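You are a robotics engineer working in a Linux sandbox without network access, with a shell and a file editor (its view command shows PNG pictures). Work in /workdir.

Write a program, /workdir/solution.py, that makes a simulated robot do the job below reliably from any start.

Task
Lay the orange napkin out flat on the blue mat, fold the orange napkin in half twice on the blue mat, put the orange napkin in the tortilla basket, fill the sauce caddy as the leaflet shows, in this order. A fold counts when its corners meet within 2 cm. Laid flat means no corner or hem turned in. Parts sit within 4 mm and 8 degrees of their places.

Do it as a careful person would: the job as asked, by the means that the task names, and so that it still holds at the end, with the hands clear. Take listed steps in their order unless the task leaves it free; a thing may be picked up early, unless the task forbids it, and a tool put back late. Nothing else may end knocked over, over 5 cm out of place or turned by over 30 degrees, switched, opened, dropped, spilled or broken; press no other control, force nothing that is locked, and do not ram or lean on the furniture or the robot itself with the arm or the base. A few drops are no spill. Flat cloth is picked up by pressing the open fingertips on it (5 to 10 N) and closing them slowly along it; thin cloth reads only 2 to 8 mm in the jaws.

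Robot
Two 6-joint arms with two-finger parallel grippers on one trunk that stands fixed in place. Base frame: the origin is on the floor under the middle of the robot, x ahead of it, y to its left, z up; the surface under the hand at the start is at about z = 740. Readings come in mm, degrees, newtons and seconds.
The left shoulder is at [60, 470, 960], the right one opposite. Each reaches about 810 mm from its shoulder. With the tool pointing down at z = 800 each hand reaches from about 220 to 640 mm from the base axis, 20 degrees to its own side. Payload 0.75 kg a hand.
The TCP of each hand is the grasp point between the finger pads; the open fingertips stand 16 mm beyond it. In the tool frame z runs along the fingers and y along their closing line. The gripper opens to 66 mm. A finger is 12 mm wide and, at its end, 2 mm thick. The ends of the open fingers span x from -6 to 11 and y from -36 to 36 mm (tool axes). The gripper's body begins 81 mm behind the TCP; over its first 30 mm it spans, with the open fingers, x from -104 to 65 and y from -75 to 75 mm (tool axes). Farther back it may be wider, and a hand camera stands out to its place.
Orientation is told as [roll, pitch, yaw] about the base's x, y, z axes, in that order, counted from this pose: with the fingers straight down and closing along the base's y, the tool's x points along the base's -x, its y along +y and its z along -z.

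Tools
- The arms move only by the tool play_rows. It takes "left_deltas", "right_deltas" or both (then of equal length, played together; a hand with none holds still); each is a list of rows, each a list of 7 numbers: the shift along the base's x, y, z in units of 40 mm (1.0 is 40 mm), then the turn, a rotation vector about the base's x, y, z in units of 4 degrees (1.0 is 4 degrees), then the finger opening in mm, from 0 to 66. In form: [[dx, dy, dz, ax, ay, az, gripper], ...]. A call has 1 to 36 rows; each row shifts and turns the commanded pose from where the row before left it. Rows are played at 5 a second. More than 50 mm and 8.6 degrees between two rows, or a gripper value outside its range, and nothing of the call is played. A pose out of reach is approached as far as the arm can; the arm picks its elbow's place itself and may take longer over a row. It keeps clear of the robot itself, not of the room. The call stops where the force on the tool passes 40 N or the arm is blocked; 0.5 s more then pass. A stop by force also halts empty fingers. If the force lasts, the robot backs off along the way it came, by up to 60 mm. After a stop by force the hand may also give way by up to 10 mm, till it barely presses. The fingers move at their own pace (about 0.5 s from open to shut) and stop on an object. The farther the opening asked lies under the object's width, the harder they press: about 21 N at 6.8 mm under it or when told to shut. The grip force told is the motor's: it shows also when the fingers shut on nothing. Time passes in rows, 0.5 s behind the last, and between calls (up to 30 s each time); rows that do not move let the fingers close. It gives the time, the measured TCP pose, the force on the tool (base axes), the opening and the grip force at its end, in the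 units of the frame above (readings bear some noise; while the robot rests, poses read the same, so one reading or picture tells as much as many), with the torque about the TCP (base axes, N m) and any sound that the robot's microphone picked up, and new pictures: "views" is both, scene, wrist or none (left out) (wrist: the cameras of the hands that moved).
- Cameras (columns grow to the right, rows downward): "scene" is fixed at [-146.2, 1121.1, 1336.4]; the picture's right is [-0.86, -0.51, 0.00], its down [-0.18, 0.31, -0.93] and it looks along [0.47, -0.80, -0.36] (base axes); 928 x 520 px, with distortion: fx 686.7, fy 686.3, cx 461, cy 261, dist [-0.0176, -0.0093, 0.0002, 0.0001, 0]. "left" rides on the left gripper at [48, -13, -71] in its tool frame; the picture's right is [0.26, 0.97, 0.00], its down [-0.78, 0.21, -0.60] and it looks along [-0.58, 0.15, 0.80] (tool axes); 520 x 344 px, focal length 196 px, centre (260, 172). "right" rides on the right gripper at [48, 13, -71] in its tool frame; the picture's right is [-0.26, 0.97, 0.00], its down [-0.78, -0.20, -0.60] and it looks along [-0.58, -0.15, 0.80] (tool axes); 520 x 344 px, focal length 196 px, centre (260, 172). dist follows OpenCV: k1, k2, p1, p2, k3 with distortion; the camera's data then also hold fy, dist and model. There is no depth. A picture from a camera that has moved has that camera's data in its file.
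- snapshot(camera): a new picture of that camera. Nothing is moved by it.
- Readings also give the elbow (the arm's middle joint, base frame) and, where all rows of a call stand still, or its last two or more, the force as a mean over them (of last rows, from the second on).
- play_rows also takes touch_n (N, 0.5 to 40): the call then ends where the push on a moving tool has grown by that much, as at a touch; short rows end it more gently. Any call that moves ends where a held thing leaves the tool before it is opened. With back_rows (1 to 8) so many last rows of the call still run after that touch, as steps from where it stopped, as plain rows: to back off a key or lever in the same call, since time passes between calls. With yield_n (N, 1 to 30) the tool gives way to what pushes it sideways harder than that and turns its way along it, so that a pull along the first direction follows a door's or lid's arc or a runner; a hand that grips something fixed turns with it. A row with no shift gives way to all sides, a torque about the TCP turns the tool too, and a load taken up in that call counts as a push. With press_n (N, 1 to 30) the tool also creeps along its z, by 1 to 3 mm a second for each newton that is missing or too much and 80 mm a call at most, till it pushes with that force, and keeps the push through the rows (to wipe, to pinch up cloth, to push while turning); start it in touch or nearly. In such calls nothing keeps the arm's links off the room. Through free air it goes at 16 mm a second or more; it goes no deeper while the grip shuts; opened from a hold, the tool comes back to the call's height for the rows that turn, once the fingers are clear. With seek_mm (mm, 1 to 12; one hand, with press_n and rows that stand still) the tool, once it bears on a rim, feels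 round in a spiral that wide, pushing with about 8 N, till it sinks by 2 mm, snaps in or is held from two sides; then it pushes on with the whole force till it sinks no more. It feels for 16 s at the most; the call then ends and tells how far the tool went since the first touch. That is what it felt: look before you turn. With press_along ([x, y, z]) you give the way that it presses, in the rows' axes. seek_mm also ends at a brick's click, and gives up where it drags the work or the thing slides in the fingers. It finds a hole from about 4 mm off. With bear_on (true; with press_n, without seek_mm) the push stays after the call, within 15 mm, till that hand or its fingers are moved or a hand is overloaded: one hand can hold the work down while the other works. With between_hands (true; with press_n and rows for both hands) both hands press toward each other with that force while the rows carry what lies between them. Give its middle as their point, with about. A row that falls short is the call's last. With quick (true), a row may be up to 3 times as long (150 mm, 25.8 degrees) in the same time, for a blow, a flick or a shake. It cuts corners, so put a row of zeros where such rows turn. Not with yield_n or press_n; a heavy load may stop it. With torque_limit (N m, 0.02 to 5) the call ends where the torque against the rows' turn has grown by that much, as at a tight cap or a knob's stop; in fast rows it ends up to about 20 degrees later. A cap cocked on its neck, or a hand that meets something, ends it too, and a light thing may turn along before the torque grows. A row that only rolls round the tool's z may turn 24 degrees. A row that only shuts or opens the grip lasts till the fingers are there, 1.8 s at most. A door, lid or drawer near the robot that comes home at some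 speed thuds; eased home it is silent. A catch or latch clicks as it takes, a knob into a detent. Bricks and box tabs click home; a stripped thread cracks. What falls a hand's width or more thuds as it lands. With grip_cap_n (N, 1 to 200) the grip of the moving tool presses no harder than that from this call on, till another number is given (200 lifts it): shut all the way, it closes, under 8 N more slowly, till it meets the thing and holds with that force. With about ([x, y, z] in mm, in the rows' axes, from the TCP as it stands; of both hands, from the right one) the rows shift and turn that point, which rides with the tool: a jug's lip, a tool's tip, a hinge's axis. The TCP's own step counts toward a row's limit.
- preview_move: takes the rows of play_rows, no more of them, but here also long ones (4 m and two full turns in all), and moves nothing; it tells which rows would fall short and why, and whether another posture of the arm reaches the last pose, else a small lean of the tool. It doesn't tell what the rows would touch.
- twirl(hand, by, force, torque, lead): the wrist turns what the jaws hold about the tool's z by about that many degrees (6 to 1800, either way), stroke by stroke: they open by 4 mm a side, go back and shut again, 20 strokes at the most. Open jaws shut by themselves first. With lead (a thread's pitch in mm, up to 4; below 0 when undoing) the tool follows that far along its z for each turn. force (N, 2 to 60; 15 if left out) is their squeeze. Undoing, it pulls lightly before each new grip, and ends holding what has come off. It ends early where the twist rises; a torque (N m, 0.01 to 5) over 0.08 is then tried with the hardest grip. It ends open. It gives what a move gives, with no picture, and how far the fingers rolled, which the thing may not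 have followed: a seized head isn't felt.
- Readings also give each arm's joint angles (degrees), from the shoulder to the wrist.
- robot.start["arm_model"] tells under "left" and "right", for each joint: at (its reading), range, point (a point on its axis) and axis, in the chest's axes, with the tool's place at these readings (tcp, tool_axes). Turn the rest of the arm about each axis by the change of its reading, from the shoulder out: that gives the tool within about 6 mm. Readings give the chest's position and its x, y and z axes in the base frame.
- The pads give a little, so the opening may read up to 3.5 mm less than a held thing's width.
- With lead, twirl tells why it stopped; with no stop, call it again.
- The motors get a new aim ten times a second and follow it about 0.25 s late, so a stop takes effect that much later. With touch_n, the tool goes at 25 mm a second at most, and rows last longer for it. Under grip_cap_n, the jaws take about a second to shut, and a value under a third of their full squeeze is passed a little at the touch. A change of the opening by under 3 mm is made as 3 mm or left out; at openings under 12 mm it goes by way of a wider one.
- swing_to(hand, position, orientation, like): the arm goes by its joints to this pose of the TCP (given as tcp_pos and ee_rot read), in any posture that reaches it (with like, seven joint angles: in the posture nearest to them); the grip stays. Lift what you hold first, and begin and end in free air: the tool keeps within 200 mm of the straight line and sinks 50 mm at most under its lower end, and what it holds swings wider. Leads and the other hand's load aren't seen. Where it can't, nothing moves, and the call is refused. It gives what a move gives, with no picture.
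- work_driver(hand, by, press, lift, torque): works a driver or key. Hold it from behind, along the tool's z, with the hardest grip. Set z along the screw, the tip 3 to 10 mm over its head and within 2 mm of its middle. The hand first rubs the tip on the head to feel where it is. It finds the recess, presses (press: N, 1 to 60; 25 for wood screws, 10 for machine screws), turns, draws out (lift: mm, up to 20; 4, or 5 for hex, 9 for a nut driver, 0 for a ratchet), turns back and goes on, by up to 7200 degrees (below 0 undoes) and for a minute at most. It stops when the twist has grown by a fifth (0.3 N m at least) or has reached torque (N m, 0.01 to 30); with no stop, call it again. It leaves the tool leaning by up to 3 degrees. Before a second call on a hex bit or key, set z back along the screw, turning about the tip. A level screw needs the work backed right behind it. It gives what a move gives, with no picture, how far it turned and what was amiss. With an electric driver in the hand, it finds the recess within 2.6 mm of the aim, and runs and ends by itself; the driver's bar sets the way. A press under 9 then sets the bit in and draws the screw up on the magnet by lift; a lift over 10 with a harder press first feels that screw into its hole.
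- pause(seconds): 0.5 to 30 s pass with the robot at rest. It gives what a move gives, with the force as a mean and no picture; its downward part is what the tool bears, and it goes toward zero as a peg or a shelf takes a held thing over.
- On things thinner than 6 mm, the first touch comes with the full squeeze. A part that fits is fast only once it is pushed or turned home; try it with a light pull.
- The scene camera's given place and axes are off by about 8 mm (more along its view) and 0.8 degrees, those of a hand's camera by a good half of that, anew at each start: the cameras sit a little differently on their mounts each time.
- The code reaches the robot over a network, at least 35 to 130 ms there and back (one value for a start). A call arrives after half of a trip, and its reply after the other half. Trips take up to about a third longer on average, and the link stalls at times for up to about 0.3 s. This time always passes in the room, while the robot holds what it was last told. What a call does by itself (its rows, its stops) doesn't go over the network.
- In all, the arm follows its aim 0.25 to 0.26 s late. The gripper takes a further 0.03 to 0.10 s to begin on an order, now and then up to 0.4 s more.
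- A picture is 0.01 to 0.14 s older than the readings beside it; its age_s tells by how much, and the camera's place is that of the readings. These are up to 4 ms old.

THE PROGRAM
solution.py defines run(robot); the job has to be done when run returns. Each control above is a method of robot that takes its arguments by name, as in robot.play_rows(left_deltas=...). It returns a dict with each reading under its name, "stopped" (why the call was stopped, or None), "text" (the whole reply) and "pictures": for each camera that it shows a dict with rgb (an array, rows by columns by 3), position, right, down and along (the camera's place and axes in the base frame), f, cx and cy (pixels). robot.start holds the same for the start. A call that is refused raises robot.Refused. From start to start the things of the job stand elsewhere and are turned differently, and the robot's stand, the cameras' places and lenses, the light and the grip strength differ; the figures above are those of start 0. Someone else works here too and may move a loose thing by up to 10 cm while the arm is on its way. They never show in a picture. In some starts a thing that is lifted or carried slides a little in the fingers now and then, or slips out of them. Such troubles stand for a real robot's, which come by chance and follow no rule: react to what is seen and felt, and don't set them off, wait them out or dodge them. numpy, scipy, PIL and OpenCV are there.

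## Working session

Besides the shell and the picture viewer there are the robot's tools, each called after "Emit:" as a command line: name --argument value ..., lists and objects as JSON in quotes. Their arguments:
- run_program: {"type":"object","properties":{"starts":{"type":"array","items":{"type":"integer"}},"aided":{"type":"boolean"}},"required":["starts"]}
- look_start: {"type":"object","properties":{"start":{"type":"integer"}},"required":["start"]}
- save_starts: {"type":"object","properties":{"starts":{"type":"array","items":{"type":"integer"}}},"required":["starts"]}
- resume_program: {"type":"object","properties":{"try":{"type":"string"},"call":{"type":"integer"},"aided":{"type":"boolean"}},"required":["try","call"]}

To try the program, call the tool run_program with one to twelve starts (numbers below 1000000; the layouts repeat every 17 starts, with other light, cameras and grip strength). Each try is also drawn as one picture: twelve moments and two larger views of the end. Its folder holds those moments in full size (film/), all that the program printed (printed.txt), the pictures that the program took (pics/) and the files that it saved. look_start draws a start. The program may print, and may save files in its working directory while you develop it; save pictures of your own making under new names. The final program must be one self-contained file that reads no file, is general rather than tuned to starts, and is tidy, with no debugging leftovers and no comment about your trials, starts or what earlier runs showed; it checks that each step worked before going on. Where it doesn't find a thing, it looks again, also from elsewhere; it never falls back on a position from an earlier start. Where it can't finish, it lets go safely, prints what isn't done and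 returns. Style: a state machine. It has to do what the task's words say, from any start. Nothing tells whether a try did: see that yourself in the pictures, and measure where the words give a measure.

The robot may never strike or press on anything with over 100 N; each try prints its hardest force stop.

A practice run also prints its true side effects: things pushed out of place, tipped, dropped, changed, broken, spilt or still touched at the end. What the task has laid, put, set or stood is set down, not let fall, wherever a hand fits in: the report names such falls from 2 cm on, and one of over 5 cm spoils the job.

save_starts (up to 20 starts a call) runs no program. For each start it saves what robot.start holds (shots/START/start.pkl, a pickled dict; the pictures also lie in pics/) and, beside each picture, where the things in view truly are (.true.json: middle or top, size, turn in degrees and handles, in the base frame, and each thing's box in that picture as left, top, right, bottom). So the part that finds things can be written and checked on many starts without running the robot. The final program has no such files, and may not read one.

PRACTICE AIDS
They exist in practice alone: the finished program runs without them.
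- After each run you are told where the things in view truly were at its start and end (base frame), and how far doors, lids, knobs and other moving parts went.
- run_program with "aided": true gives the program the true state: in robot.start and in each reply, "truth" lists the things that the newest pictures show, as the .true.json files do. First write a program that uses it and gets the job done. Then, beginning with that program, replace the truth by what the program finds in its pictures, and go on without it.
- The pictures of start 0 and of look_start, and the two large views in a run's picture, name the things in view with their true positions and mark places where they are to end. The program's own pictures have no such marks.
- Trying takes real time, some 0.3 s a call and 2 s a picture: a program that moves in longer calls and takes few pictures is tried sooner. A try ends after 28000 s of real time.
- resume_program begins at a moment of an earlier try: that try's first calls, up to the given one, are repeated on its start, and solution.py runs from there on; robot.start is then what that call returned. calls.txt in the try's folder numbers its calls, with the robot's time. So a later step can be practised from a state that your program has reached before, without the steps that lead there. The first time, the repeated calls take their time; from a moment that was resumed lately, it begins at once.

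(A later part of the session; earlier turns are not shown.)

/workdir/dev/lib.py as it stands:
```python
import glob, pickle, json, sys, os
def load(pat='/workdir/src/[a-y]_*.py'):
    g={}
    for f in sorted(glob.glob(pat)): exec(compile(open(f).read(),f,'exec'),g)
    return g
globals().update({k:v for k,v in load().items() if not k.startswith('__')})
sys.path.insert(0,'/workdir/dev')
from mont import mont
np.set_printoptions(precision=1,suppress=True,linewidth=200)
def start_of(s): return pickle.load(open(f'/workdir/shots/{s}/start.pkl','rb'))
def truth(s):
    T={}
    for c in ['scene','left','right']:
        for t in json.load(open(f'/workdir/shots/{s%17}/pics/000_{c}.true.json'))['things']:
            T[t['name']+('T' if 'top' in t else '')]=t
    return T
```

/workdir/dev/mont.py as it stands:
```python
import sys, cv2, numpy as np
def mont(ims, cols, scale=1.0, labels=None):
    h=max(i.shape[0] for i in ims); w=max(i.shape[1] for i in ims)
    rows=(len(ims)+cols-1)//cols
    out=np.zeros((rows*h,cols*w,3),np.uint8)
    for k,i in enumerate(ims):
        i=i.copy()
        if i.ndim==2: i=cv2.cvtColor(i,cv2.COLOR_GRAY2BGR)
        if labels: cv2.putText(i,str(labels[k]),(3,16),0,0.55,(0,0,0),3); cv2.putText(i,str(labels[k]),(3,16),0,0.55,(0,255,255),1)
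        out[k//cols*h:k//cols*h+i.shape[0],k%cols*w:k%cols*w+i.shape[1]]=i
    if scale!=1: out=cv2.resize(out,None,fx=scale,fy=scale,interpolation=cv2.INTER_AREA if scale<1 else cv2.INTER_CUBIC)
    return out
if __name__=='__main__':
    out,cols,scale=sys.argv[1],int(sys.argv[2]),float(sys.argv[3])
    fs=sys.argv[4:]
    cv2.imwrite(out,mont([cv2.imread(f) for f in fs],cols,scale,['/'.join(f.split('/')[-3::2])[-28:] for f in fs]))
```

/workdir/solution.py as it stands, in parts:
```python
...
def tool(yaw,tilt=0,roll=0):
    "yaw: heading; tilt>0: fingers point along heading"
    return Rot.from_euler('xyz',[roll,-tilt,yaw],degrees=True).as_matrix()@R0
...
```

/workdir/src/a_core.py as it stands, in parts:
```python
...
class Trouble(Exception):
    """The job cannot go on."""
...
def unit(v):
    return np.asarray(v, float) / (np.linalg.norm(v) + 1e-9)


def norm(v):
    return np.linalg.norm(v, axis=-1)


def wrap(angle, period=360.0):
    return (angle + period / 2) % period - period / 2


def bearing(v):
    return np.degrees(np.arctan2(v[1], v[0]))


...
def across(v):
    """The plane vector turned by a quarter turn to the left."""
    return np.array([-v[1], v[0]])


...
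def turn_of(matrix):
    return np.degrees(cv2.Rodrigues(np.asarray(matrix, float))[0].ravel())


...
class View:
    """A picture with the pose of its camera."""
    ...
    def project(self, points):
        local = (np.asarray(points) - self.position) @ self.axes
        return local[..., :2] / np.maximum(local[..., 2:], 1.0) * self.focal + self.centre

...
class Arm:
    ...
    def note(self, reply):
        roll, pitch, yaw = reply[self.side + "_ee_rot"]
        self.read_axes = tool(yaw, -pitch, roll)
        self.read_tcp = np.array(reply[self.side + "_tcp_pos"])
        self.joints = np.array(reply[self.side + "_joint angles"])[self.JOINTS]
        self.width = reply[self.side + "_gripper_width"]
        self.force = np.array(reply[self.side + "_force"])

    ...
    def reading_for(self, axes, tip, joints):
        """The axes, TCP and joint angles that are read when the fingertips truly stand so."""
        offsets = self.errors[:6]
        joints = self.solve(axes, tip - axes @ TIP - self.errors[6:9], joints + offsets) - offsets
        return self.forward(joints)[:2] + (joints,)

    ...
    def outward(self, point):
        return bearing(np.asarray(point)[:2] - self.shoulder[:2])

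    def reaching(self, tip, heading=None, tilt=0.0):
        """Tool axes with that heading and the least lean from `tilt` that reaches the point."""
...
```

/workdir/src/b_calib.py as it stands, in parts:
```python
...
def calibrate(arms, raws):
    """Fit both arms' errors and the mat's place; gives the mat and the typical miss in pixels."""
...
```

View /workdir/tmp/a.png

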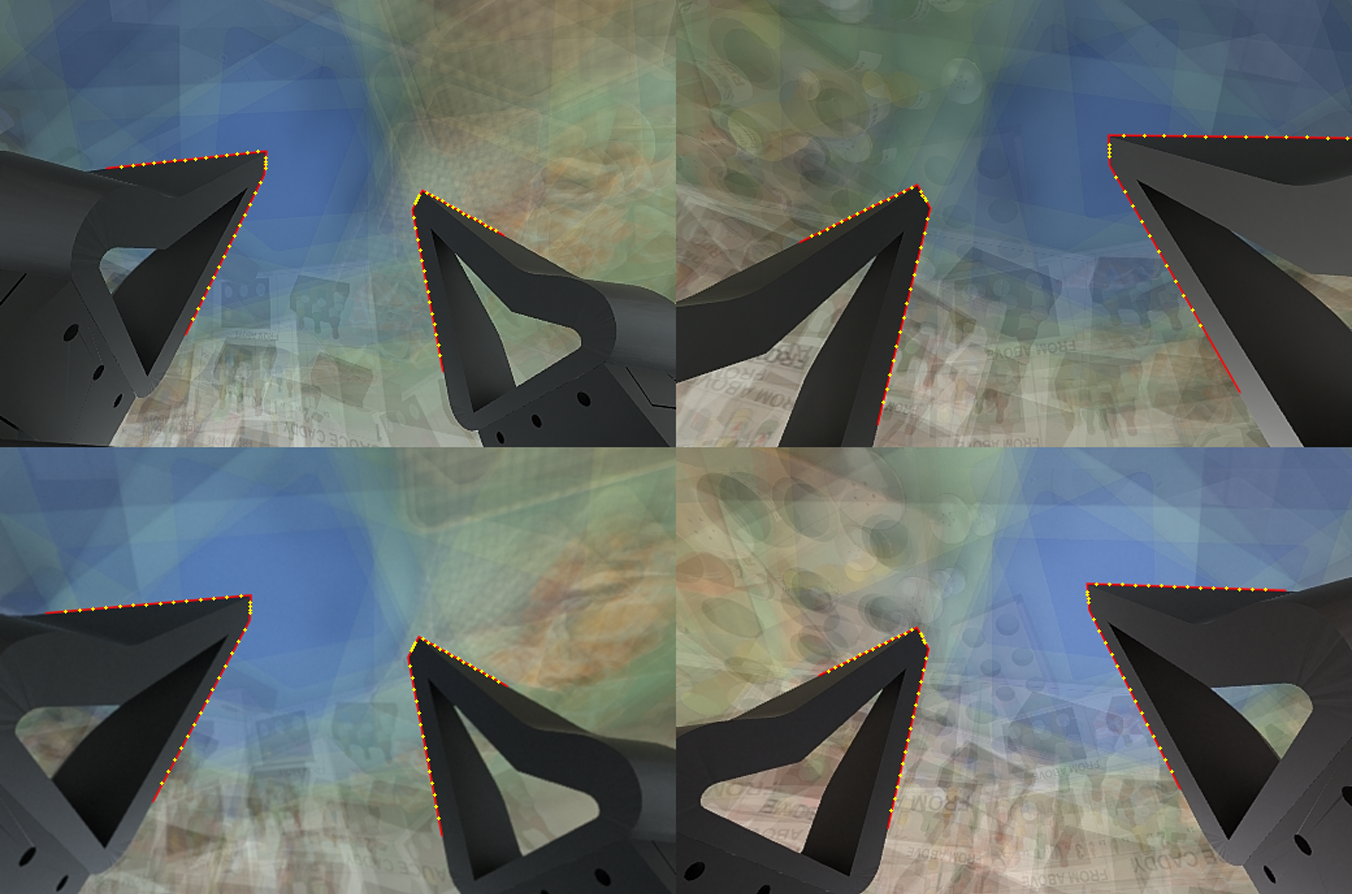

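```bash
cd /workdir; df -h . | tail -1; cat > src/c_rig.py <<'E'


# ---------------------------------------------------------------- both arms

def pose(tip=None, axes=None, grip=None, pace=45.0):
    """A waypoint of the fingertips; what is left out stays. `pace` is in mm a row."""
    return tip, axes, grip, pace


class Rig:
    """Moves the arms to true poses and takes pictures."""

    def __init__(self, robot):
        self.robot = robot
        self.arms = {side: Arm(side, robot.start) for side in HANDS}
        self.reply = robot.start

    def tip(self, side):
        return self.arms[side].pose()[1]

    def axes(self, side):
        return self.arms[side].pose()[0]

    def play(self, rows, **options):
        """Play rows in as many calls as they need; gives why they stopped early, or None."""
        views = options.pop("views", None)
        total = len(next(iter(rows.values())))
        for first in range(0, total, 36):
            part = {side + "_deltas": np.array(r[first:first + 36], float).tolist()
                    for side, r in rows.items()}
            if views and first + 36 >= total:
                part["views"] = views
            self.reply = self.robot.play_rows(**part, **options)
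            for side, arm in self.arms.items():
                arm.note(self.reply)
                if side in rows:
                    arm.grip = float(part[side + "_deltas"][-1][6])
            if self.reply["stopped"]:
                break
        return self.reply["stopped"]

    def move(self, ways, rest=0, **options):
        """Go through each hand's waypoints, the hands keeping step."""
        ways = {s: way if isinstance(way, list) else [way] for s, way in ways.items()}
        count = max(map(len, ways.values()))
        legs = {side: self.legs(self.arms[side], way + [pose()] * (count - len(way)))
                for side, way in ways.items()}
        rows = {side: [] for side in ways}
        for number in range(count):
            steps = int(np.ceil(max(legs[side][number][2] for side in ways)))
            shares = [1 / steps] * steps
            if number == count - 1 and max(norm(legs[s][number][0][:3]) for s in ways) > steps / 3:
                shares[-1:] = [0.68 / steps, 0.32 / steps]
            for side in ways:
                step, grip, _ = legs[side][number]
                rows[side] += [[*step * share, grip] for share in shares]
        for side in ways:
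            rows[side] += [[0] * 6 + [rows[side][-1][6]]] * rest
        return self.play(rows, **options)

    @staticmethod
    def legs(arm, way):
        """For each waypoint: the step in the rows' units, the grip and the rows needed."""
        (axes, tip), grip = arm.pose(), arm.grip
        read_axes, read_tcp, joints = arm.read_axes, arm.read_tcp, arm.joints
        legs = []
        for new_tip, new_axes, new_grip, pace in way:
            grip = grip if new_grip is None else new_grip
            step = np.zeros(6)
            if new_tip is not None or new_axes is not None:
                tip = tip if new_tip is None else np.asarray(new_tip, float)
                axes = axes if new_axes is None else new_axes
                to_axes, to_tcp, joints = arm.reading_for(axes, tip, joints)
                step = np.r_[(to_tcp - read_tcp) / 40, turn_of(to_axes @ read_axes.T) / 4]
                read_axes, read_tcp = to_axes, to_tcp
            legs.append((step, grip, max(norm(step[:3]) * 40 / pace, norm(step[3:]) / 2.1, 1)))
        return legs

    def settle(self, goals, within=2.0, tries=2):
        """Take up what the soft joints left of a move; goals are (tip, axes) for each hand."""
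        for _ in range(tries):
            off = {s: pose(*goal, pace=6) for s, goal in goals.items()
                   if norm(goal[0] - self.tip(s)) > within}
            if not off:
                break
            self.move(off)

    def picture(self, side):
        """The newest picture of a hand's camera, with the readings."""
        pictures = self.reply.get("pictures") or {}
        if side not in pictures:
            pictures = self.robot.snapshot(camera=side)["pictures"]
            self.reply = dict(self.reply, pictures={**(self.reply.get("pictures") or {}), **pictures})
        return self.arms[side].raw(pictures[side])

    def view(self, side):
        return self.arms[side].view(self.picture(side))

    def look(self, ways):
        """Move, come to rest and give the views of the hands that moved."""
        self.move(ways, rest=2, views="wrist")
        return [self.view(side) for side in ways]

    def leaning(self, side, tip, heading=None, tilt=0.0, grip=None, pace=45.0):
        """A waypoint with the least lean that reaches it."""
        arm = self.arms[side]
        axes = arm.reaching(tip, heading, tilt)
        if axes is None:
            axes = arm.reaching(tip)
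        if axes is None:
            raise Trouble(f"the {side} hand cannot reach {np.round(tip)}")
        return pose(tip, axes, grip, pace)


# Left-hand poses (x, y, z, heading, tilt) for the calibration; the right hand mirrors them.
SURVEY = {
    "left": [(330, 150, 960, -45, -10), (400, 140, 890, -92, 0), (400, 110, 880, -52, 28),
             (290, 150, 830, -48, 10), (300, 110, 1030, -5, -15), (520, 200, 960, -100, 5)],
    "right": [(330, -200, 960, 45, -10), (400, -200, 900, 92, 0), (400, -170, 900, 52, 28),
              (300, -170, 900, 40, 5), (300, -150, 1030, 5, -15), (540, -420, 980, 110, 15)]}


def survey(rig, lift=0.0):
    """Photograph the mat from several postures and calibrate the arms; gives the mat's place."""
    raws = {side: [] for side in HANDS}
    for stops in zip(*(SURVEY[side] for side in HANDS)):
        rig.look({side: pose([x, y, z + lift], tool(heading, tilt), OPEN)
                  for side, (x, y, z, heading, tilt) in zip(HANDS, stops)})
        for side in HANDS:
            raws[side].append(rig.picture(side))
    for arm in rig.arms.values():
        arm.errors = np.zeros(15)
    mat, miss = calibrate(rig.arms, raws)
    return mat if miss < 1.0 else None
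E
cat > src/z_dev.py <<'E'


# ======== development harness ========
import pickle, os, time, sys, re, traceback
class Rec:
    def __init__(s, robot):
        s._r=robot; s.start=robot.start; s.Refused=robot.Refused; s.truth={}; s.n=0; s.f=open('log.pkl','wb'); s.txt=open('dev.txt','w',buffering=1); s.t=0
        s.num=int(re.search(r'start(\d+)',os.getcwd()).group(1)); s.keep('start',{},robot.start)
    def keep(s,name,k,r):
        for t in r.get('truth',[]) or []: s.truth[t['name']+('T' if 'top' in t else '')]=t
        q=dict(r); q['pictures']={c:dict(p,rgb=cv2.imencode('.png',p['rgb'])[1].tobytes() if False else cv2.imencode('.jpg',p['rgb'][...,::-1],[cv2.IMWRITE_JPEG_QUALITY,98,cv2.IMWRITE_JPEG_SAMPLING_FACTOR,cv2.IMWRITE_JPEG_SAMPLING_FACTOR_444])[1].tobytes()) for c,p in (r.get('pictures') or {}).items()}
        s.put(name,k,q)
    def put(s,name,k,q): pickle.dump((s.n,name,k,q),s.f); s.f.flush()
    def say(s,*a): print(*a,file=s.txt)
    def mark(s,name,**k): s.put('mark',dict(k,name=name),{}); s.say('==',name,{a:(np.round(b,1).tolist() if isinstance(b,(np.ndarray,float)) else b) for a,b in k.items() if not a.startswith('_')})
    def corners(s): return np.array(s.truth['orange napkin']['own_corners'])
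    def __getattr__(s,name):
        def f(**k):
            t=time.time(); r=getattr(s._r,name)(**k); s.n+=1; s.keep(name,k,r); s.t=r.get('t') or s.t
            n=[x for x in r.get('truth',[]) or [] if 'napkin' in x['name']]
            s.say(s.n,name[:5],'w%.0f'%(time.time()-t),'t',r.get('t'),{a:b for a,b in k.items() if 'deltas' not in a and a!='views'} or '',r.get('stopped') or '',
                  *['%s %s %s F%s w%s'%(h[0],np.round(r[h+'_tcp_pos']).astype(int),np.round(r[h+'_ee_rot']).astype(int),np.round(r[h+'_force']).astype(int),r[h+'_gripper_width']) for h in HANDS if h+'_deltas' in k and h+'_tcp_pos' in r],
                  'C %s %s'%(str(np.array(n[0]['own_corners'],int).tolist()).replace(' ',''),n[0]['lies_open']) if n else '', r.get('sound') or '')
            return r
        return f
E
cat > dev/build.sh <<'E'
#!/bin/bash
# build.sh [experiment file] : dev build;  build.sh final : clean build
cd /workdir
if [ "$1" == final ]; then cat src/[a-y]_*.py > solution.py; else cat src/[a-y]_*.py src/z_dev.py $1 > solution.py; fi
python3 -m py_compile solution.py && wc -l solution.py
E
chmod +x dev/build.sh
cat >> dev/lib.py <<'E'
def read_log(d):
    f=open(glob.glob(f'/workdir/runs/{d}')[0]+'/log.pkl','rb'); L=[]
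    while True:
        try: L.append(pickle.load(f))
        except Exception: return L
def dec(p): return dict(p,rgb=np.ascontiguousarray(cv2.imdecode(np.frombuffer(p['rgb'],np.uint8),1)[...,::-1]))
class Run:
    "replays a log: views[(call,cam)], marks"
    def __init__(s,d):
        s.dir=glob.glob(f'/workdir/runs/{d}')[0]; s.L=read_log(d); s.num=int(s.dir.split('start')[1].split('_')[0]); s.marks=[(n,k) for n,name,k,r in s.L if name=='mark']
        cal=[k for n,k in s.marks if '_arms' in k]
        st=s.L[0][3]
        if 'arm_model' not in st: st=start_of(s.num%17)
        s.arms={h:Arm(h,st) for h in HANDS}
        if cal:
            for h in HANDS: s.arms[h].errors=cal[-1]['_arms'][h]
            s.mat=cal[-1]['mat']
        s.raws={}; s.corners={}; s.replies={}; s.poses={}; c=None
        for n,name,k,r in s.L:
            if name=='mark': continue
            s.replies[n]=r
            if 'left_tcp_pos' in r:
                for a in s.arms.values(): a.note(r)
            s.poses[n]={h:a.pose() for h,a in s.arms.items()}
            for t in r.get('truth') or []:
                if 'napkin' in t['name']: c=np.array(t['own_corners'])
            s.corners[n]=c
            for cam,p in r['pictures'].items(): s.raws[n,cam]=s.arms[cam].raw(p) if cam in HANDS else p
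    def view(s,n,cam):
        p=dec(s.raws[n,cam])
        return s.arms[cam].view(p) if cam in HANDS else View(p,np.c_[p['right'],p['down'],p['along']],p['position'])
    def bgr(s,n,cam): return np.ascontiguousarray(dec(s.raws[n,cam])['rgb'][...,::-1])
    def at(s,name): return [n for n,k in s.marks if k['name']==name]
def topview(v,x0=200,x1=720,y0=-320,y1=280,res=1.5,z=744):
    X,Y=np.meshgrid(np.arange(x1,x0,-res),np.arange(y1,y0,-res),indexing='ij')
    px=v.project(np.stack([X,Y,np.full_like(X,z)],-1)).astype(np.float32)
    im=cv2.remap(np.ascontiguousarray(v.rgb[...,::-1]),px[...,0],px[...,1],cv2.INTER_LINEAR)
    return im,(lambda p:(int(round((y1-p[1])/res)),int(round((x1-p[0])/res))))
E
cat > dev/e1.py <<'E'
def pinch(rig,goals,opening=40,force=6):
    "goals: {side:(xy,heading,z)}"
    G={s:(at(xy,z),rig.arms[s].reaching(at(xy,z),h)) for s,(xy,h,z) in goals.items()}
    rig.move({s:[rig.leaning(s,t+[0,0,70],goals[s][1],grip=opening),pose(t+[0,0,12],a,pace=25)] for s,(t,a) in G.items()})
    rig.move({s:pose(t+[0,0,2],a,pace=6) for s,(t,a) in G.items()},views='wrist')
    rig.play({s:[[0]*6+[g] for g in [opening]*3+list(np.linspace(opening,0,6)[1:])+[0]] for s in G},press_n=force,press_along=[0,0,-1],views='wrist')
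    rig.robot.say('   pinched at',{s:(rig.tip(s)-G[s][0]).round(1) for s in G})
def near_heading(arm,xy,h):
    o=arm.outward(xy); return o+wrap(h-o,180)
def run(robot):
    robot=Rec(robot); rig=Rig(robot); v=robot.num
    mat=survey(rig); robot.mark('cal',mat=mat,_arms={h:a.errors for h,a in rig.arms.items()})
    L,R=rig.arms['left'],rig.arms['right']
    rig.look({'left':rig.leaning('left',[560,330,900],tilt=-10),'right':rig.leaning('right',[330,-250,1000],50,30)})
    c=robot.corners(); mid=np.array(robot.truth['orange napkin']['centre'])
    k=max(range(4),key=lambda i:norm(c[i,:2]-mid[:2])-3*(c[i,2]-741)); d=unit(mid[:2]-c[k,:2]); xy=c[k,:2]+24*d
    h=near_heading(L,xy,bearing(d)+(90 if v%2 else 0))
    if L.reaching(at(xy,741),h) is None or abs(wrap(h-L.outward(xy)))>70: h=L.outward(xy)+np.clip(wrap(h-L.outward(xy)),-55,55)
    robot.mark('pick',k=k,h=h,d=bearing(d))
    pinch(rig,{'left':(xy,h,742)})
    x0,y0=mat[:2]
    start,end={0:([x0+10,y0-60],[x0-10,y0+200]),1:([x0+140,y0+110],[x0-130,y0-50]),2:([x0-130,y0+20],[x0+170,y0+120])}[v%3]
    rig.move({'left':[rig.leaning('left',at(xy*.9,950),h,20),rig.leaning('left',[480,220,1200],None,45)]},rest=1)
    rig.look({'right':rig.leaning('right',[380,-150,1020],70,55)}); robot.snapshot(camera='scene'); robot.mark('hang')
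    c=robot.corners(); size=norm(c[k]-c[(k+2)%4])/2**.5; robot.say('size',size,c,rig.tip('left'))
    drop=rig.tip('left')[2]-c[:,2].min()
    start,end=np.array(start),np.array(end)
    rig.move({'right':rig.leaning('right',[330,-330,1020],50,10),'left':[rig.leaning('left',at(start,742+drop),None,45)]+[rig.leaning('left',at(start+(end-start)*u,742+z),None,20,pace=35) for u,z in((.3,drop*.7),(.7,drop*.35),(1,90))]})
    rig.look({'right':rig.leaning('right',[x0-70,y0-170,1040],50,-5)}); robot.snapshot(camera='scene'); robot.mark('laid')
    c=robot.corners(); A,C=c[k,:2],c[(k+2)%4,:2]; u=unit(C-A)
    j=max([(k+1)%4,(k+3)%4],key=lambda j:abs((c[j,:2]-A)@across(u))-(c[j,2]-742)*2)
    d=unit(unit(A-c[j,:2])+unit(C-c[j,:2])); xy=c[j,:2]+24*d; h=near_heading(R,xy,bearing(d)+(90 if v%2 else 0))
    h=R.outward(xy)+np.clip(wrap(h-R.outward(xy)),-30,30)
    robot.mark('pick2',j=j,h=h,d=bearing(d))
    if norm(xy-rig.tip('left')[:2])<170 or R.reaching(at(xy,742),h) is None: return
    pinch(rig,{'right':(xy,h,743)})
    half=(size-34)/2
    def both(x,z,half,tilt,pace=40): return {s:rig.leaning(s,[x,y0+a.sign*half,z],-a.sign*35,tilt,pace=pace) for s,a in rig.arms.items()}
    def seq(*w): return {s:[x[s] for x in w] for s in HANDS}
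    rig.move(seq({s:rig.leaning(s,rig.tip(s)*[1,1,0]+[0,0,950],None,20) for s in HANDS},both(x0,1090,half-30,30),both(x0,1090,half,30,15)),rest=1,views='both'); robot.mark('spread')
    if (v//2)%2: rig.move(seq(both(x0+size/2-10,742+size,half,30),both(x0+size/4,742+size*.62,half,20,35),both(x0-size/4,742+size*.15,half,10,35),both(x0-half,750,half,10,25)),views='both')
    else: rig.move(seq(both(x0-size/2,742+size,half,10),both(x0-size/4,742+size*.62,half,10,35),both(x0+size/4,742+size*.15,half,10,35),both(x0+half,750,half,10,25)),views='both')
    robot.mark('down')
    rig.move({s:[pose(grip=40),pose(),pose(rig.tip(s)+[0,0,40],pace=20)] for s in HANDS})
    rig.look({s:rig.leaning(s,[x0-90,y0+a.sign*160,1030],-a.sign*50,-5,OPEN) for s,a in rig.arms.items()}); robot.snapshot(camera='scene'); robot.mark('end')
E
dev/build.sh dev/e1.py
```

```text
/dev/vda        252G  1.5G   80G   2% /
573 solution.py
```

Emit:
run_program --starts '[0,1,2,3,4,5,8,9,10,11]' --aided true

```text
start 0: the program ran to its end; ended at 43 s after 16 calls; force stops 0; side effects: none; picture: runs/004_start0/film.png
truly, at the start (base frame, mm): orange napkin middle [616.0, 375.0, 756.0], its own corners [[530.0, 439.0, 758.0], [594.0, 327.0, 742.0], [627.0, 339.0, 783.0], [661.0, 456.0, 741.0]], 29% lying open; blue mat top [435.0, -25.0, 742.0], turned -90.0 degrees; tortilla basket top [364.0, 324.0, 745.0], turned -99.0 degrees; sauce caddy middle [503.0, -440.0, 770.0], turned -93.0 degrees; red sauce bottle middle [370.0, -510.0, 801.0], turned -91.0 degrees; green sauce bottle middle [376.0, -275.0, 801.0], turned -39.0 degrees; yellow sauce bottle middle [331.0, -442.0, 801.0], turned -48.0 degrees; salt shaker middle [441.0, -279.0, 774.0], turned 178.0 degrees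; pepper shaker middle [265.0, -353.0, 774.0], turned -121.0 degrees; chili shaker middle [279.0, -272.0, 774.0], turned -51.0 degrees; tortilla basket middle [364.0, 324.0, 757.0], turned -99.0 degrees
truly, at the end (base frame, mm): orange napkin middle [617.0, 379.0, 755.0], its own corners [[530.0, 439.0, 758.0], [594.0, 327.0, 742.0], [635.0, 345.0, 784.0], [648.0, 469.0, 741.0]], 31% lying open; blue mat top [435.0, -25.0, 742.0], turned -90.0 degrees; tortilla basket top [364.0, 324.0, 745.0], turned -99.0 degrees; sauce caddy middle [503.0, -440.0, 770.0], turned -93.0 degrees; red sauce bottle middle [370.0, -510.0, 801.0], turned -91.0 degrees; green sauce bottle middle [376.0, -275.0, 801.0], turned -39.0 degrees; yellow sauce bottle middle [331.0, -442.0, 801.0], turned -48.0 degrees; salt shaker middle [441.0, -279.0, 774.0], turned 178.0 degrees; pepper shaker middle [265.0, -353.0, 774.0], turned -121.0 degrees; chili shaker middle [279.0, -272.0, 774.0], turned -51.0 degrees; tortilla basket middle [364.0, 324.0, 757.0], turned -99.0 degrees; sauce caddy leaflet middle [753.0, -126.0, 873.0], turned -99.0 degrees

start 1: the program ran to its end; ended at 47 s after 24 calls; force stops 0; side effects: none; picture: runs/004_start1/film.png
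truly, at the start (base frame, mm): orange napkin middle [632.0, 350.0, 757.0], its own corners [[578.0, 420.0, 750.0], [616.0, 300.0, 742.0], [625.0, 305.0, 773.0], [661.0, 452.0, 741.0]], 29% lying open; blue mat top [435.0, -25.0, 742.0], turned -90.0 degrees; tortilla basket top [371.0, 336.0, 745.0], turned -105.0 degrees; sauce caddy middle [524.0, -326.0, 770.0], turned 4.0 degrees; red sauce bottle middle [431.0, -456.0, 801.0], turned -97.0 degrees; green sauce bottle middle [525.0, -538.0, 801.0], turned -116.0 degrees; yellow sauce bottle middle [304.0, -421.0, 801.0], turned -2.0 degrees; salt shaker middle [319.0, -536.0, 774.0], turned -150.0 degrees; pepper shaker middle [358.0, -344.0, 774.0], turned -111.0 degrees; chili shaker middle [305.0, -280.0, 774.0], turned 34.0 degrees; tortilla basket middle [371.0, 336.0, 757.0], turned -105.0 degrees
truly, at the end (base frame, mm): orange napkin middle [346.0, -47.0, 749.0], its own corners [[329.0, 38.0, 743.0], [533.0, -22.0, 746.0], [430.0, -8.0, 743.0], [203.0, -101.0, 737.0]], 43% lying open; blue mat top [435.0, -25.0, 742.0], turned -90.0 degrees; tortilla basket top [371.0, 336.0, 745.0], turned -105.0 degrees; sauce caddy middle [524.0, -326.0, 770.0], turned 4.0 degrees; red sauce bottle middle [431.0, -456.0, 801.0], turned -97.0 degrees; green sauce bottle middle [525.0, -538.0, 801.0], turned -116.0 degrees; yellow sauce bottle middle [304.0, -421.0, 801.0], turned -2.0 degrees; salt shaker middle [319.0, -536.0, 774.0], turned -150.0 degrees; pepper shaker middle [358.0, -344.0, 774.0], turned -111.0 degrees; chili shaker middle [305.0, -280.0, 774.0], turned 34.0 degrees; sauce caddy leaflet middle [766.0, -216.0, 873.0], turned -89.0 degrees; tortilla basket middle [371.0, 336.0, 757.0],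 turned -105.0 degrees

start 2: the program ran to its end; ended at 68 s after 24 calls; force stops 0; side effects: none; picture: runs/004_start2/film.png
truly, at the start (base frame, mm): orange napkin middle [658.0, 301.0, 759.0], its own corners [[594.0, 377.0, 741.0], [626.0, 243.0, 742.0], [650.0, 278.0, 783.0], [682.0, 394.0, 741.0]], 28% lying open; blue mat top [435.0, -25.0, 742.0], turned -90.0 degrees; tortilla basket top [391.0, 338.0, 745.0], turned -95.0 degrees; sauce caddy middle [577.0, -348.0, 770.0], turned 163.0 degrees; red sauce bottle middle [299.0, -459.0, 801.0], turned -44.0 degrees; green sauce bottle middle [379.0, -415.0, 801.0], turned 96.0 degrees; yellow sauce bottle middle [410.0, -481.0, 801.0], turned 113.0 degrees; salt shaker middle [354.0, -280.0, 774.0], turned 141.0 degrees; pepper shaker middle [391.0, -574.0, 774.0], turned -77.0 degrees; chili shaker middle [345.0, -347.0, 774.0], turned -110.0 degrees; tortilla basket middle [391.0, 338.0, 757.0], turned -95.0 degrees
truly, at the end (base frame, mm): orange napkin middle [423.0, -44.0, 758.0], its own corners [[348.0, 65.0, 743.0], [484.0, -133.0, 743.0], [391.0, -113.0, 756.0], [534.0, -42.0, 742.0]], 27% lying open; blue mat top [435.0, -25.0, 742.0], turned -90.0 degrees; tortilla basket top [391.0, 338.0, 745.0], turned -95.0 degrees; sauce caddy middle [577.0, -348.0, 770.0], turned 163.0 degrees; red sauce bottle middle [299.0, -459.0, 801.0], turned -44.0 degrees; green sauce bottle middle [379.0, -415.0, 801.0], turned 96.0 degrees; yellow sauce bottle middle [410.0, -481.0, 801.0], turned 113.0 degrees; salt shaker middle [354.0, -280.0, 774.0], turned 141.0 degrees; pepper shaker middle [391.0, -574.0, 774.0], turned -77.0 degrees; chili shaker middle [345.0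, -347.0, 774.0], turned -110.0 degrees; tortilla basket middle [391.0, 338.0, 757.0], turned -95.0 degrees

start 3: the program ran to its end; ended at 43 s after 16 calls; force stops 0; side effects: table napkin is still touched; picture: runs/004_start3/film.png
truly, at the start (base frame, mm): orange napkin middle [608.0, 341.0, 755.0], its own corners [[545.0, 407.0, 753.0], [573.0, 300.0, 742.0], [632.0, 326.0, 776.0], [664.0, 443.0, 741.0]], 30% lying open; blue mat top [435.0, -25.0, 742.0], turned -90.0 degrees; tortilla basket top [381.0, 372.0, 745.0], turned -80.0 degrees; sauce caddy middle [553.0, -352.0, 770.0], turned 159.0 degrees; red sauce bottle middle [340.0, -475.0, 801.0], turned 148.0 degrees; green sauce bottle middle [444.0, -530.0, 801.0], turned -116.0 degrees; yellow sauce bottle middle [399.0, -369.0, 801.0], turned -98.0 degrees; salt shaker middle [322.0, -407.0, 774.0], turned -176.0 degrees; pepper shaker middle [357.0, -552.0, 774.0], turned -170.0 degrees; chili shaker middle [324.0, -325.0, 774.0], turned -133.0 degrees; tortilla basket middle [381.0, 372.0, 757.0], turned -80.0 degrees
truly, at the end (base frame, mm): orange napkin middle [444.0, 34.0, 768.0], its own corners [[431.0, 43.0, 743.0], [442.0, -32.0, 744.0], [419.0, -20.0, 752.0], [426.0, 184.0, 833.0]], 39% lying open; blue mat top [435.0, -25.0, 742.0], turned -90.0 degrees; tortilla basket top [381.0, 372.0, 745.0], turned -80.0 degrees; sauce caddy middle [553.0, -352.0, 770.0], turned 159.0 degrees; red sauce bottle middle [340.0, -475.0, 801.0], turned 148.0 degrees; green sauce bottle middle [444.0, -530.0, 801.0], turned -116.0 degrees; yellow sauce bottle middle [399.0, -369.0, 801.0], turned -98.0 degrees; salt shaker middle [322.0, -407.0, 774.0],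 turned -176.0 degrees; pepper shaker middle [357.0, -552.0, 774.0], turned -170.0 degrees; chili shaker middle [324.0, -325.0, 774.0], turned -133.0 degrees; tortilla basket middle [381.0, 372.0, 757.0], turned -80.0 degrees

start 4: the program ran to its end; ended at 52 s after 24 calls; force stops 0; side effects: none; picture: runs/004_start4/film.png
truly, at the start (base frame, mm): orange napkin middle [628.0, 335.0, 756.0], its own corners [[582.0, 427.0, 751.0], [574.0, 306.0, 741.0], [659.0, 315.0, 768.0], [690.0, 407.0, 741.0]], 29% lying open; blue mat top [435.0, -25.0, 742.0], turned -90.0 degrees; tortilla basket top [395.0, 329.0, 745.0], turned -85.0 degrees; sauce caddy middle [588.0, -372.0, 770.0], turned 93.0 degrees; red sauce bottle middle [245.0, -315.0, 801.0], turned -98.0 degrees; green sauce bottle middle [287.0, -498.0, 801.0], turned 110.0 degrees; yellow sauce bottle middle [373.0, -406.0, 801.0], turned -167.0 degrees; salt shaker middle [387.0, -318.0, 774.0], turned 5.0 degrees; pepper shaker middle [408.0, -506.0, 774.0], turned 126.0 degrees; chili shaker middle [289.0, -431.0, 774.0], turned 150.0 degrees; sauce caddy leaflet middle [789.0, -250.0, 873.0], turned -86.0 degrees; tortilla basket middle [395.0, 329.0, 757.0], turned -85.0 degrees
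truly, at the end (base frame, mm): orange napkin middle [358.0, 4.0, 750.0], its own corners [[431.0, 41.0, 747.0], [485.0, 74.0, 743.0], [454.0, -9.0, 787.0], [272.0, -87.0, 744.0]], 44% lying open; blue mat top [435.0, -25.0, 742.0], turned -90.0 degrees; tortilla basket top [395.0, 329.0, 745.0], turned -85.0 degrees; sauce caddy middle [588.0, -372.0, 770.0], turned 93.0 degrees; red sauce bottle middle [245.0, -315.0, 801.0], turned -98.0 degrees; green sauce bottle middle [287.0, -498.0, 801.0], turned 110.0 degrees; yellow sauce bottle middle [373.0, -406.0, 801.0], turned -167.0 degrees; salt shaker middle [387.0, -318.0, 774.0], turned 5.0 degrees; pepper shaker middle [408.0, -506.0, 774.0], turned 126.0 degrees; chili shaker middle [289.0, -431.0, 774.0], turned 150.0 degrees; tortilla basket middle [395.0, 329.0, 757.0], turned -85.0 degrees; sauce caddy leaflet middle [789.0, -250.0, 873.0], turned -86.0 degrees

start 5: the program ran to its end; ended at 59 s after 24 calls; force stops 0; side effects: none; picture: runs/004_start5/film.png
truly, at the start (base frame, mm): orange napkin middle [660.0, 346.0, 754.0], its own corners [[591.0, 413.0, 753.0], [617.0, 298.0, 742.0], [687.0, 347.0, 767.0], [697.0, 459.0, 741.0]], 31% lying open; blue mat top [435.0, -25.0, 742.0], turned -90.0 degrees; tortilla basket top [377.0, 340.0, 745.0], turned -77.0 degrees; sauce caddy middle [558.0, -382.0, 770.0], turned -143.0 degrees; red sauce bottle middle [395.0, -304.0, 801.0], turned -168.0 degrees; green sauce bottle middle [258.0, -438.0, 801.0], turned -55.0 degrees; yellow sauce bottle middle [274.0, -525.0, 801.0], turned -81.0 degrees; salt shaker middle [265.0, -368.0, 774.0], turned -20.0 degrees; pepper shaker middle [398.0, -387.0, 774.0], turned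 160.0 degrees; chili shaker middle [303.0, -277.0, 774.0], turned -26.0 degrees; tortilla basket middle [377.0, 340.0, 757.0], turned -77.0 degrees
truly, at the end (base frame, mm): orange napkin middle [487.0, -64.0, 751.0], its own corners [[319.0, -38.0, 744.0], [412.0, -180.0, 745.0], [535.0, -145.0, 752.0], [539.0, 96.0, 742.0]], 45% lying open; blue mat top [435.0, -25.0, 742.0], turned -90.0 degrees; sauce caddy middle [558.0, -382.0, 770.0], turned -143.0 degrees; red sauce bottle middle [395.0, -304.0, 801.0], turned -168.0 degrees; green sauce bottle middle [258.0, -438.0, 801.0], turned -55.0 degrees; yellow sauce bottle middle [274.0, -525.0, 801.0], turned -81.0 degrees; salt shaker middle [265.0, -368.0, 774.0], turned -20.0 degrees; pepper shaker middle [398.0, -387.0, 774.0], turned 160.0 degrees; chili shaker middle [303.0, -277.0, 774.0], turned -26.0 degrees; tortilla basket middle [377.0, 340.0, 757.0], turned -77.0 degrees

start 8: the program ran to its end; ended at 62 s after 24 calls; force stops 0; side effects: none; picture: runs/004_start8/film.png
truly, at the start (base frame, mm): orange napkin middle [626.0, 364.0, 756.0], its own corners [[557.0, 454.0, 742.0], [585.0, 319.0, 742.0], [622.0, 336.0, 773.0], [665.0, 454.0, 741.0]], 30% lying open; blue mat top [435.0, -25.0, 742.0], turned -90.0 degrees; tortilla basket top [368.0, 312.0, 745.0], turned -91.0 degrees; sauce caddy middle [560.0, -482.0, 770.0], turned -28.0 degrees; red sauce bottle middle [383.0, -451.0, 801.0], turned -119.0 degrees; green sauce bottle middle [457.0, -310.0, 801.0], turned 29.0 degrees; yellow sauce bottle middle [313.0, -526.0, 801.0], turned 104.0 degrees; salt shaker middle [339.0, -305.0, 774.0], turned -1.0 degrees; pepper shaker middle [377.0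, -372.0, 774.0], turned -42.0 degrees; chili shaker middle [278.0, -416.0, 774.0], turned 71.0 degrees; tortilla basket middle [368.0, 312.0, 757.0], turned -91.0 degrees
truly, at the end (base frame, mm): orange napkin middle [449.0, -19.0, 748.0], its own corners [[526.0, 81.0, 761.0], [558.0, -142.0, 751.0], [282.0, -132.0, 743.0], [368.0, 89.0, 743.0]], 67% lying open; blue mat top [435.0, -25.0, 742.0], turned -90.0 degrees; tortilla basket top [368.0, 312.0, 745.0], turned -91.0 degrees; sauce caddy middle [560.0, -482.0, 770.0], turned -28.0 degrees; red sauce bottle middle [383.0, -451.0, 801.0], turned -119.0 degrees; green sauce bottle middle [457.0, -310.0, 801.0], turned 29.0 degrees; yellow sauce bottle middle [313.0, -526.0, 801.0], turned 104.0 degrees; salt shaker middle [339.0, -305.0, 774.0], turned -1.0 degrees; pepper shaker middle [377.0, -372.0, 774.0], turned -42.0 degrees; chili shaker middle [278.0, -416.0, 774.0], turned 71.0 degrees; tortilla basket middle [368.0, 312.0, 757.0], turned -91.0 degrees

start 9: the program ran to its end; ended at 67 s after 24 calls; force stops 0; side effects: none; picture: runs/004_start9/film.png
truly, at the start (base frame, mm): orange napkin middle [587.0, 296.0, 753.0], its own corners [[525.0, 366.0, 755.0], [542.0, 254.0, 742.0], [633.0, 287.0, 770.0], [664.0, 394.0, 741.0]], 32% lying open; blue mat top [435.0, -25.0, 742.0], turned -90.0 degrees; tortilla basket top [365.0, 345.0, 745.0], turned -99.0 degrees; sauce caddy middle [468.0, -459.0, 770.0], turned -111.0 degrees; red sauce bottle middle [327.0, -444.0, 801.0], turned -94.0 degrees; green sauce bottle middle [504.0, -286.0, 801.0], turned -124.0 degrees; yellow sauce bottle middle [268.0, -276.0, 801.0], turned -46.0 degrees; salt shaker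 middle [249.0, -380.0, 774.0], turned -177.0 degrees; pepper shaker middle [261.0, -466.0, 774.0], turned 154.0 degrees; chili shaker middle [319.0, -373.0, 774.0], turned -65.0 degrees; tortilla basket middle [365.0, 345.0, 757.0], turned -99.0 degrees
truly, at the end (base frame, mm): orange napkin middle [426.0, -39.0, 745.0], its own corners [[317.0, 107.0, 743.0], [329.0, -147.0, 743.0], [558.0, -187.0, 743.0], [553.0, 98.0, 744.0]], 81% lying open; blue mat top [435.0, -25.0, 742.0], turned -90.0 degrees; tortilla basket top [365.0, 345.0, 745.0], turned -99.0 degrees; sauce caddy middle [468.0, -459.0, 770.0], turned -111.0 degrees; red sauce bottle middle [327.0, -444.0, 801.0], turned -94.0 degrees; green sauce bottle middle [504.0, -286.0, 801.0], turned -124.0 degrees; yellow sauce bottle middle [268.0, -276.0, 801.0], turned -46.0 degrees; salt shaker middle [249.0, -380.0, 774.0], turned -177.0 degrees; pepper shaker middle [261.0, -466.0, 774.0], turned 154.0 degrees; chili shaker middle [319.0, -373.0, 774.0], turned -65.0 degrees; tortilla basket middle [365.0, 345.0, 757.0], turned -99.0 degrees

start 10: the program ran to its end; ended at 56 s after 24 calls; force stops 0; side effects: none; picture: runs/004_start10/film.png
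truly, at the start (base frame, mm): orange napkin middle [626.0, 282.0, 756.0], its own corners [[609.0, 392.0, 742.0], [561.0, 264.0, 742.0], [653.0, 257.0, 768.0], [707.0, 330.0, 741.0]], 31% lying open; blue mat top [435.0, -25.0, 742.0], turned -90.0 degrees; tortilla basket top [374.0, 339.0, 745.0], turned -101.0 degrees; sauce caddy middle [555.0, -408.0, 770.0], turned 6.0 degrees; red sauce bottle middle [336.0, -434.0, 801.0], turned -9.0 degrees; green sauce bottle middle [418.0, -577.0, 801.0], turned -168.0 degrees; yellow sauce bottle middle [394.0, -421.0, 801.0], turned 99.0 degrees; salt shaker middle [277.0, -450.0, 774.0], turned 87.0 degrees; pepper shaker middle [315.0, -328.0, 774.0], turned -46.0 degrees; chili shaker middle [484.0, -298.0, 774.0], turned 98.0 degrees; tortilla basket middle [374.0, 339.0, 757.0], turned -101.0 degrees; sauce caddy leaflet middle [794.0, -191.0, 873.0], turned -88.0 degrees
truly, at the end (base frame, mm): orange napkin middle [404.0, -28.0, 749.0], its own corners [[326.0, -17.0, 754.0], [477.0, 7.0, 760.0], [510.0, -9.0, 743.0], [493.0, 10.0, 763.0]], 29% lying open; blue mat top [435.0, -25.0, 742.0], turned -90.0 degrees; tortilla basket top [374.0, 339.0, 745.0], turned -101.0 degrees; sauce caddy middle [555.0, -408.0, 770.0], turned 6.0 degrees; red sauce bottle middle [336.0, -434.0, 801.0], turned -9.0 degrees; green sauce bottle middle [418.0, -577.0, 801.0], turned -168.0 degrees; yellow sauce bottle middle [394.0, -421.0, 801.0], turned 99.0 degrees; salt shaker middle [277.0, -450.0, 774.0], turned 87.0 degrees; pepper shaker middle [315.0, -328.0, 774.0], turned -46.0 degrees; chili shaker middle [484.0, -298.0, 774.0], turned 98.0 degrees; sauce caddy leaflet middle [794.0, -191.0, 873.0], turned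 -88.0 degrees; tortilla basket middle [374.0, 339.0, 757.0], turned -101.0 degrees

start 11: the program ran to its end; ended at 38 s after 16 calls; force stops 0; side effects: table napkin is still touched; picture: runs/004_start11/film.png
truly, at the start (base frame, mm): orange napkin middle [651.0, 311.0, 755.0], its own corners [[594.0, 389.0, 755.0], [611.0, 269.0, 741.0], [699.0, 312.0, 763.0], [711.0, 398.0, 741.0]], 27% lying open; blue mat top [435.0, -25.0, 742.0], turned -90.0 degrees; tortilla basket top [374.0, 365.0, 745.0], turned -81.0 degrees; sauce caddy middle [595.0, -357.0, 770.0], turned -95.0 degrees; red sauce bottle middle [401.0, -395.0, 801.0], turned -176.0 degrees; green sauce bottle middle [366.0, -308.0, 801.0], turned -139.0 degrees; yellow sauce bottle middle [256.0, -374.0, 801.0], turned -155.0 degrees; salt shaker middle [277.0, -299.0, 774.0], turned 17.0 degrees; pepper shaker middle [335.0, -379.0, 774.0], turned -110.0 degrees; chili shaker middle [433.0, -541.0, 774.0], turned -46.0 degrees
truly, at the end (base frame, mm): orange napkin middle [439.0, 52.0, 767.0], its own corners [[421.0, 55.0, 745.0], [261.0, 12.0, 745.0], [491.0, 62.0, 745.0], [607.0, 107.0, 818.0]], 37% lying open; blue mat top [435.0, -25.0, 742.0], turned -90.0 degrees; tortilla basket top [374.0, 365.0, 745.0], turned -81.0 degrees; sauce caddy middle [595.0, -357.0, 770.0], turned -95.0 degrees; red sauce bottle middle [401.0, -395.0, 801.0], turned -176.0 degrees; green sauce bottle middle [366.0, -308.0, 801.0], turned -139.0 degrees; yellow sauce bottle middle [256.0, -374.0, 801.0], turned -155.0 degrees; salt shaker middle [277.0, -299.0, 774.0], turned 17.0 degrees; pepper shaker middle [335.0, -379.0, 774.0], turned -110.0 degrees; chili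 shaker middle [433.0, -541.0, 774.0], turned -46.0 degrees; tortilla basket middle [374.0, 365.0, 757.0], turned -81.0 degrees; sauce caddy leaflet middle [797.0, -260.0, 873.0], turned -91.0 degrees
```

```bash
cd /workdir; cut -c1-250 runs/004_start9/dev.txt | tail -n +6 | head -50; grep -h -e size -e pinched runs/004*/dev.txt | cut -c1-150
cat > dev/v1.py <<'E'
from lib import *
ims=[];lab=[]
for s in (0,1,2,3,4,5,8,9,10,11):
    r=Run(f'004_start{s}')
    for m,cam,d in (('hang','right',1),('laid','right',1),('end','right',1)):
        if not r.at(m): ims.append(np.zeros((10,10,3),np.uint8)); lab.append(''); continue
        n=r.at(m)[0]-d
        if m=='hang': ims.append(r.bgr(n,cam)[::-1,::-1][:,60:460])
        else:
            im,f=topview(r.view(n,cam),res=1.5)
            for k,c in enumerate(r.corners[n]): cv2.putText(im,str(k),f(c),0,.5,(255,255,255),2); cv2.circle(im,f(c),2,(255,255,255),-1)
            ims.append(im)
        lab.append(f'{s} {m}')
cv2.imwrite('/workdir/tmp/a.png',mont(ims,6,.82,lab))
E
cd dev; python3 v1.py
```

```text
6 play_ w9 t 15.1   l [520 197 973] [  -2   -5 -100] F[ 3 -2  1] w66.0 r [ 539 -420  995] [  2 -16 109] F[-7  1 -2] w66.0 C [[525,366,755],[542,254,742],[633,287,770],[664,394,741]] 0.32 
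== cal {'mat': [434.0, -25.0, -0.2]}
7 play_ w7 t 19.5   l [570 328 913] [  4  11 -16] F[-9  3 -1] w66.0 r [ 330 -252 1016] [ -2 -29  48] F[3 2 1] w66.0 C [[525,366,755],[542,254,742],[633,287,770],[664,394,741]] 0.32 
== pick {'k': 3, 'h': -38.2, 'd': -128.2}
8 play_ w3 t 21.7   l [654 377 764] [  2  -2 -38] F[-6  2  1] w40.1 C [[525,366,755],[542,254,742],[633,287,770],[664,394,741]] 0.32 
9 play_ w5 t 22.6   l [656 375 757] [  3  -2 -39] F[-9  2  2] w40.1 C [[525,366,755],[542,254,742],[633,287,770],[665,394,741]] 0.32 
10 play_ w81 t 35.2 {'press_n': 6, 'press_along': [0, 0, -1]}  l [660 372 757] [  3  -2 -40] F[3 0 8] w2.0 C [[525,366,755],[542,254,742],[633,287,770],[657,376,743]] 0.32 
   pinched at {'left': array([ 4.8, -1.8,  3.2])}
11 play_ w25 t 38.6   l [ 489  220 1199] [  4 -43 -33] F[ 0  1 -2] w2.0 C [[475,221,923],[489,210,821],[538,214,939],[495,221,1185]] 0.13 
12 play_ w15 t 40.6   r [ 364 -152 1023] [  3 -54  66] F[-4 -1  0] w66.0 C [[482,228,923],[512,224,821],[530,198,942],[494,221,1186]] 0.12 
13 snaps w5 t None {'camera': 'scene'}  C [[480,229,924],[511,221,821],[531,199,942],[494,221,1186]] 0.12 
== hang {}
size 258.3737602776257 [[ 480.  229.  924.]
 [ 511.  221.  821.]
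 [ 531.  199.  942.]
 [ 494.  221. 1186.]] [ 486.81154542  218.96294292 1185.18499019]
14 play_ w41 t 45.6   l [419 170 851] [  2 -21 -42] F[ 3 -3 -3] w2.0 r [ 336 -329 1034] [-3 -9 47] F[ 0  0 -2] w66.0 C [[422,-48,743],[484,-89,754],[524,8,743],[422,177,837]] 0.36 
15 play_ w14 t 47.5   r [ 370 -191 1057] [-5  3 44] F[-4 -5 -3] w66.0 C [[423,-48,743],[484,-89,754],[524,8,743],[422,177,837]] 0.36 
16 snaps w4 t None {'camera': 'scene'}  C [[423,-48,743],[484,-89,754],[524,8,743],[422,177,837]] 0.36 
== laid {}
== pick2 {'j': 2, 'h': 77.3, 'd': -175.6}
17 play_ w24 t 50.8   r [494  11 766] [ -2 -19  74] F[-6 -6  2] w40.1 C [[425,-44,743],[486,-86,749],[524,8,745],[422,178,837]] 0.37 
18 play_ w8 t 51.8   r [496  14 761] [ -2 -19  74] F[-7 -7  2] w40.1 C [[426,-43,743],[487,-86,745],[523,9,743],[422,178,837]] 0.37 
19 play_ w23 t 54.1 {'press_n': 6, 'press_along': [0, 0, -1]}  r [493  22 760] [ -2 -20  75] F[2 4 9] w1.7 C [[435,-38,744],[485,-73,744],[523,10,745],[422,178,837]] 0.36 
   pinched at {'right': array([-1.5,  7.4,  2.1])}
20 play_ w37 t 57.5   l [ 443   78 1101] [  3 -31 -36] F[ 4 -6  2] w2.0 r [ 432 -130 1096] [ -2 -30  32] F[2 3 0] w1.7 C [[488,107,818],[424,-149,791],[398,-167,1072],[446,82,1086]] 0.09 
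== spread {}
21 play_ w42 t 61.8   l [541  88 769] [  2 -11 -37] F[-7  4  2] w2.0 r [ 536 -128  774] [ -2 -12  32] F[-5 -2  2] w1.7 C [[317,107,743],[329,-147,743],[527,-180,774],[541,93,756]] 0.77 
== down {}
22 play_ w13 t 63.9   l [542  94 790] [  3  -9 -37] F[-1  0 -2] w39.8 r [ 535 -134  795] [ -2 -10  32] F[ 1  1 -2] w39.8 C [[317,107,743],[329,-147,743],[558,-187,743],[553,98,744]] 0.81 
23 play_ w6 t 66.6   l [ 368  123 1055] [  3   4 -49] F[ 1  0 -2] w66.0 r [ 362 -175 1056] [-4  2 44] F[ 1  0 -2] w65.6 C [[317,107,743],[329,-147,743],[558,-187,743],[553,98,744]] 0.81 
24 snaps w2 t None {'camera': 'scene'}  C [[317,107,743],[329,-147,743],[558,-187,743],[553,98,744]] 0.81 
== end {}
   pinched at {'left': array([4.2, 0. , 1.4])}
size 107.42671920895657 [[530. 439. 758.]
   pinched at {'left': array([ 5.9, -0.4,  0.7])}
size 254.62914208707534 [[ 462.  254.  938.]
   pinched at {'right': array([-10.7, -24.9,  87.5])}
   pinched at {'left': array([1.3, 0.7, 4.4])}
size 150.18821525006547 [[ 492.  248. 1156.]
   pinched at {'right': array([4.9, 3.5, 8.5])}
   pinched at {'left': array([ 4. , -0.3,  1.1])}
size 268.28809142412564 [[ 511.  252.  931.]
   pinched at {'left': array([1.7, 2.2, 0.9])}
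size 158.2182037567106 [[ 473.  227. 1152.]
   pinched at {'right': array([0.6, 8.3, 5.4])}
   pinched at {'left': array([ 1.6, -3. ,  1.6])}
size 252.83393759541062 [[ 443.  184.  923.]
   pinched at {'left': array([ 3. ,  0.3, -0.3])}
size 230.59596700723105 [[ 484.  252.  962.]
   pinched at {'right': array([ -8.6, -14.6,  72.9])}
   pinched at {'left': array([ 7.8, -1.9,  0.8])}
size 248.6584002200609 [[ 494.  252.  927.]
   pinched at {'right': array([-2. ,  3.6,  1.2])}
   pinched at {'left': array([1.2, 2.1, 1. ])}
size 236.54280796507 [[ 481.  224. 1191.]
   pinched at {'right': array([1.5, 6.9, 2. ])}
   pinched at {'left': array([ 4.8, -1.8,  3.2])}
size 258.3737602776257 [[ 480.  229.  924.]
   pinched at {'right': array([-1.5,  7.4,  2.1])}
```

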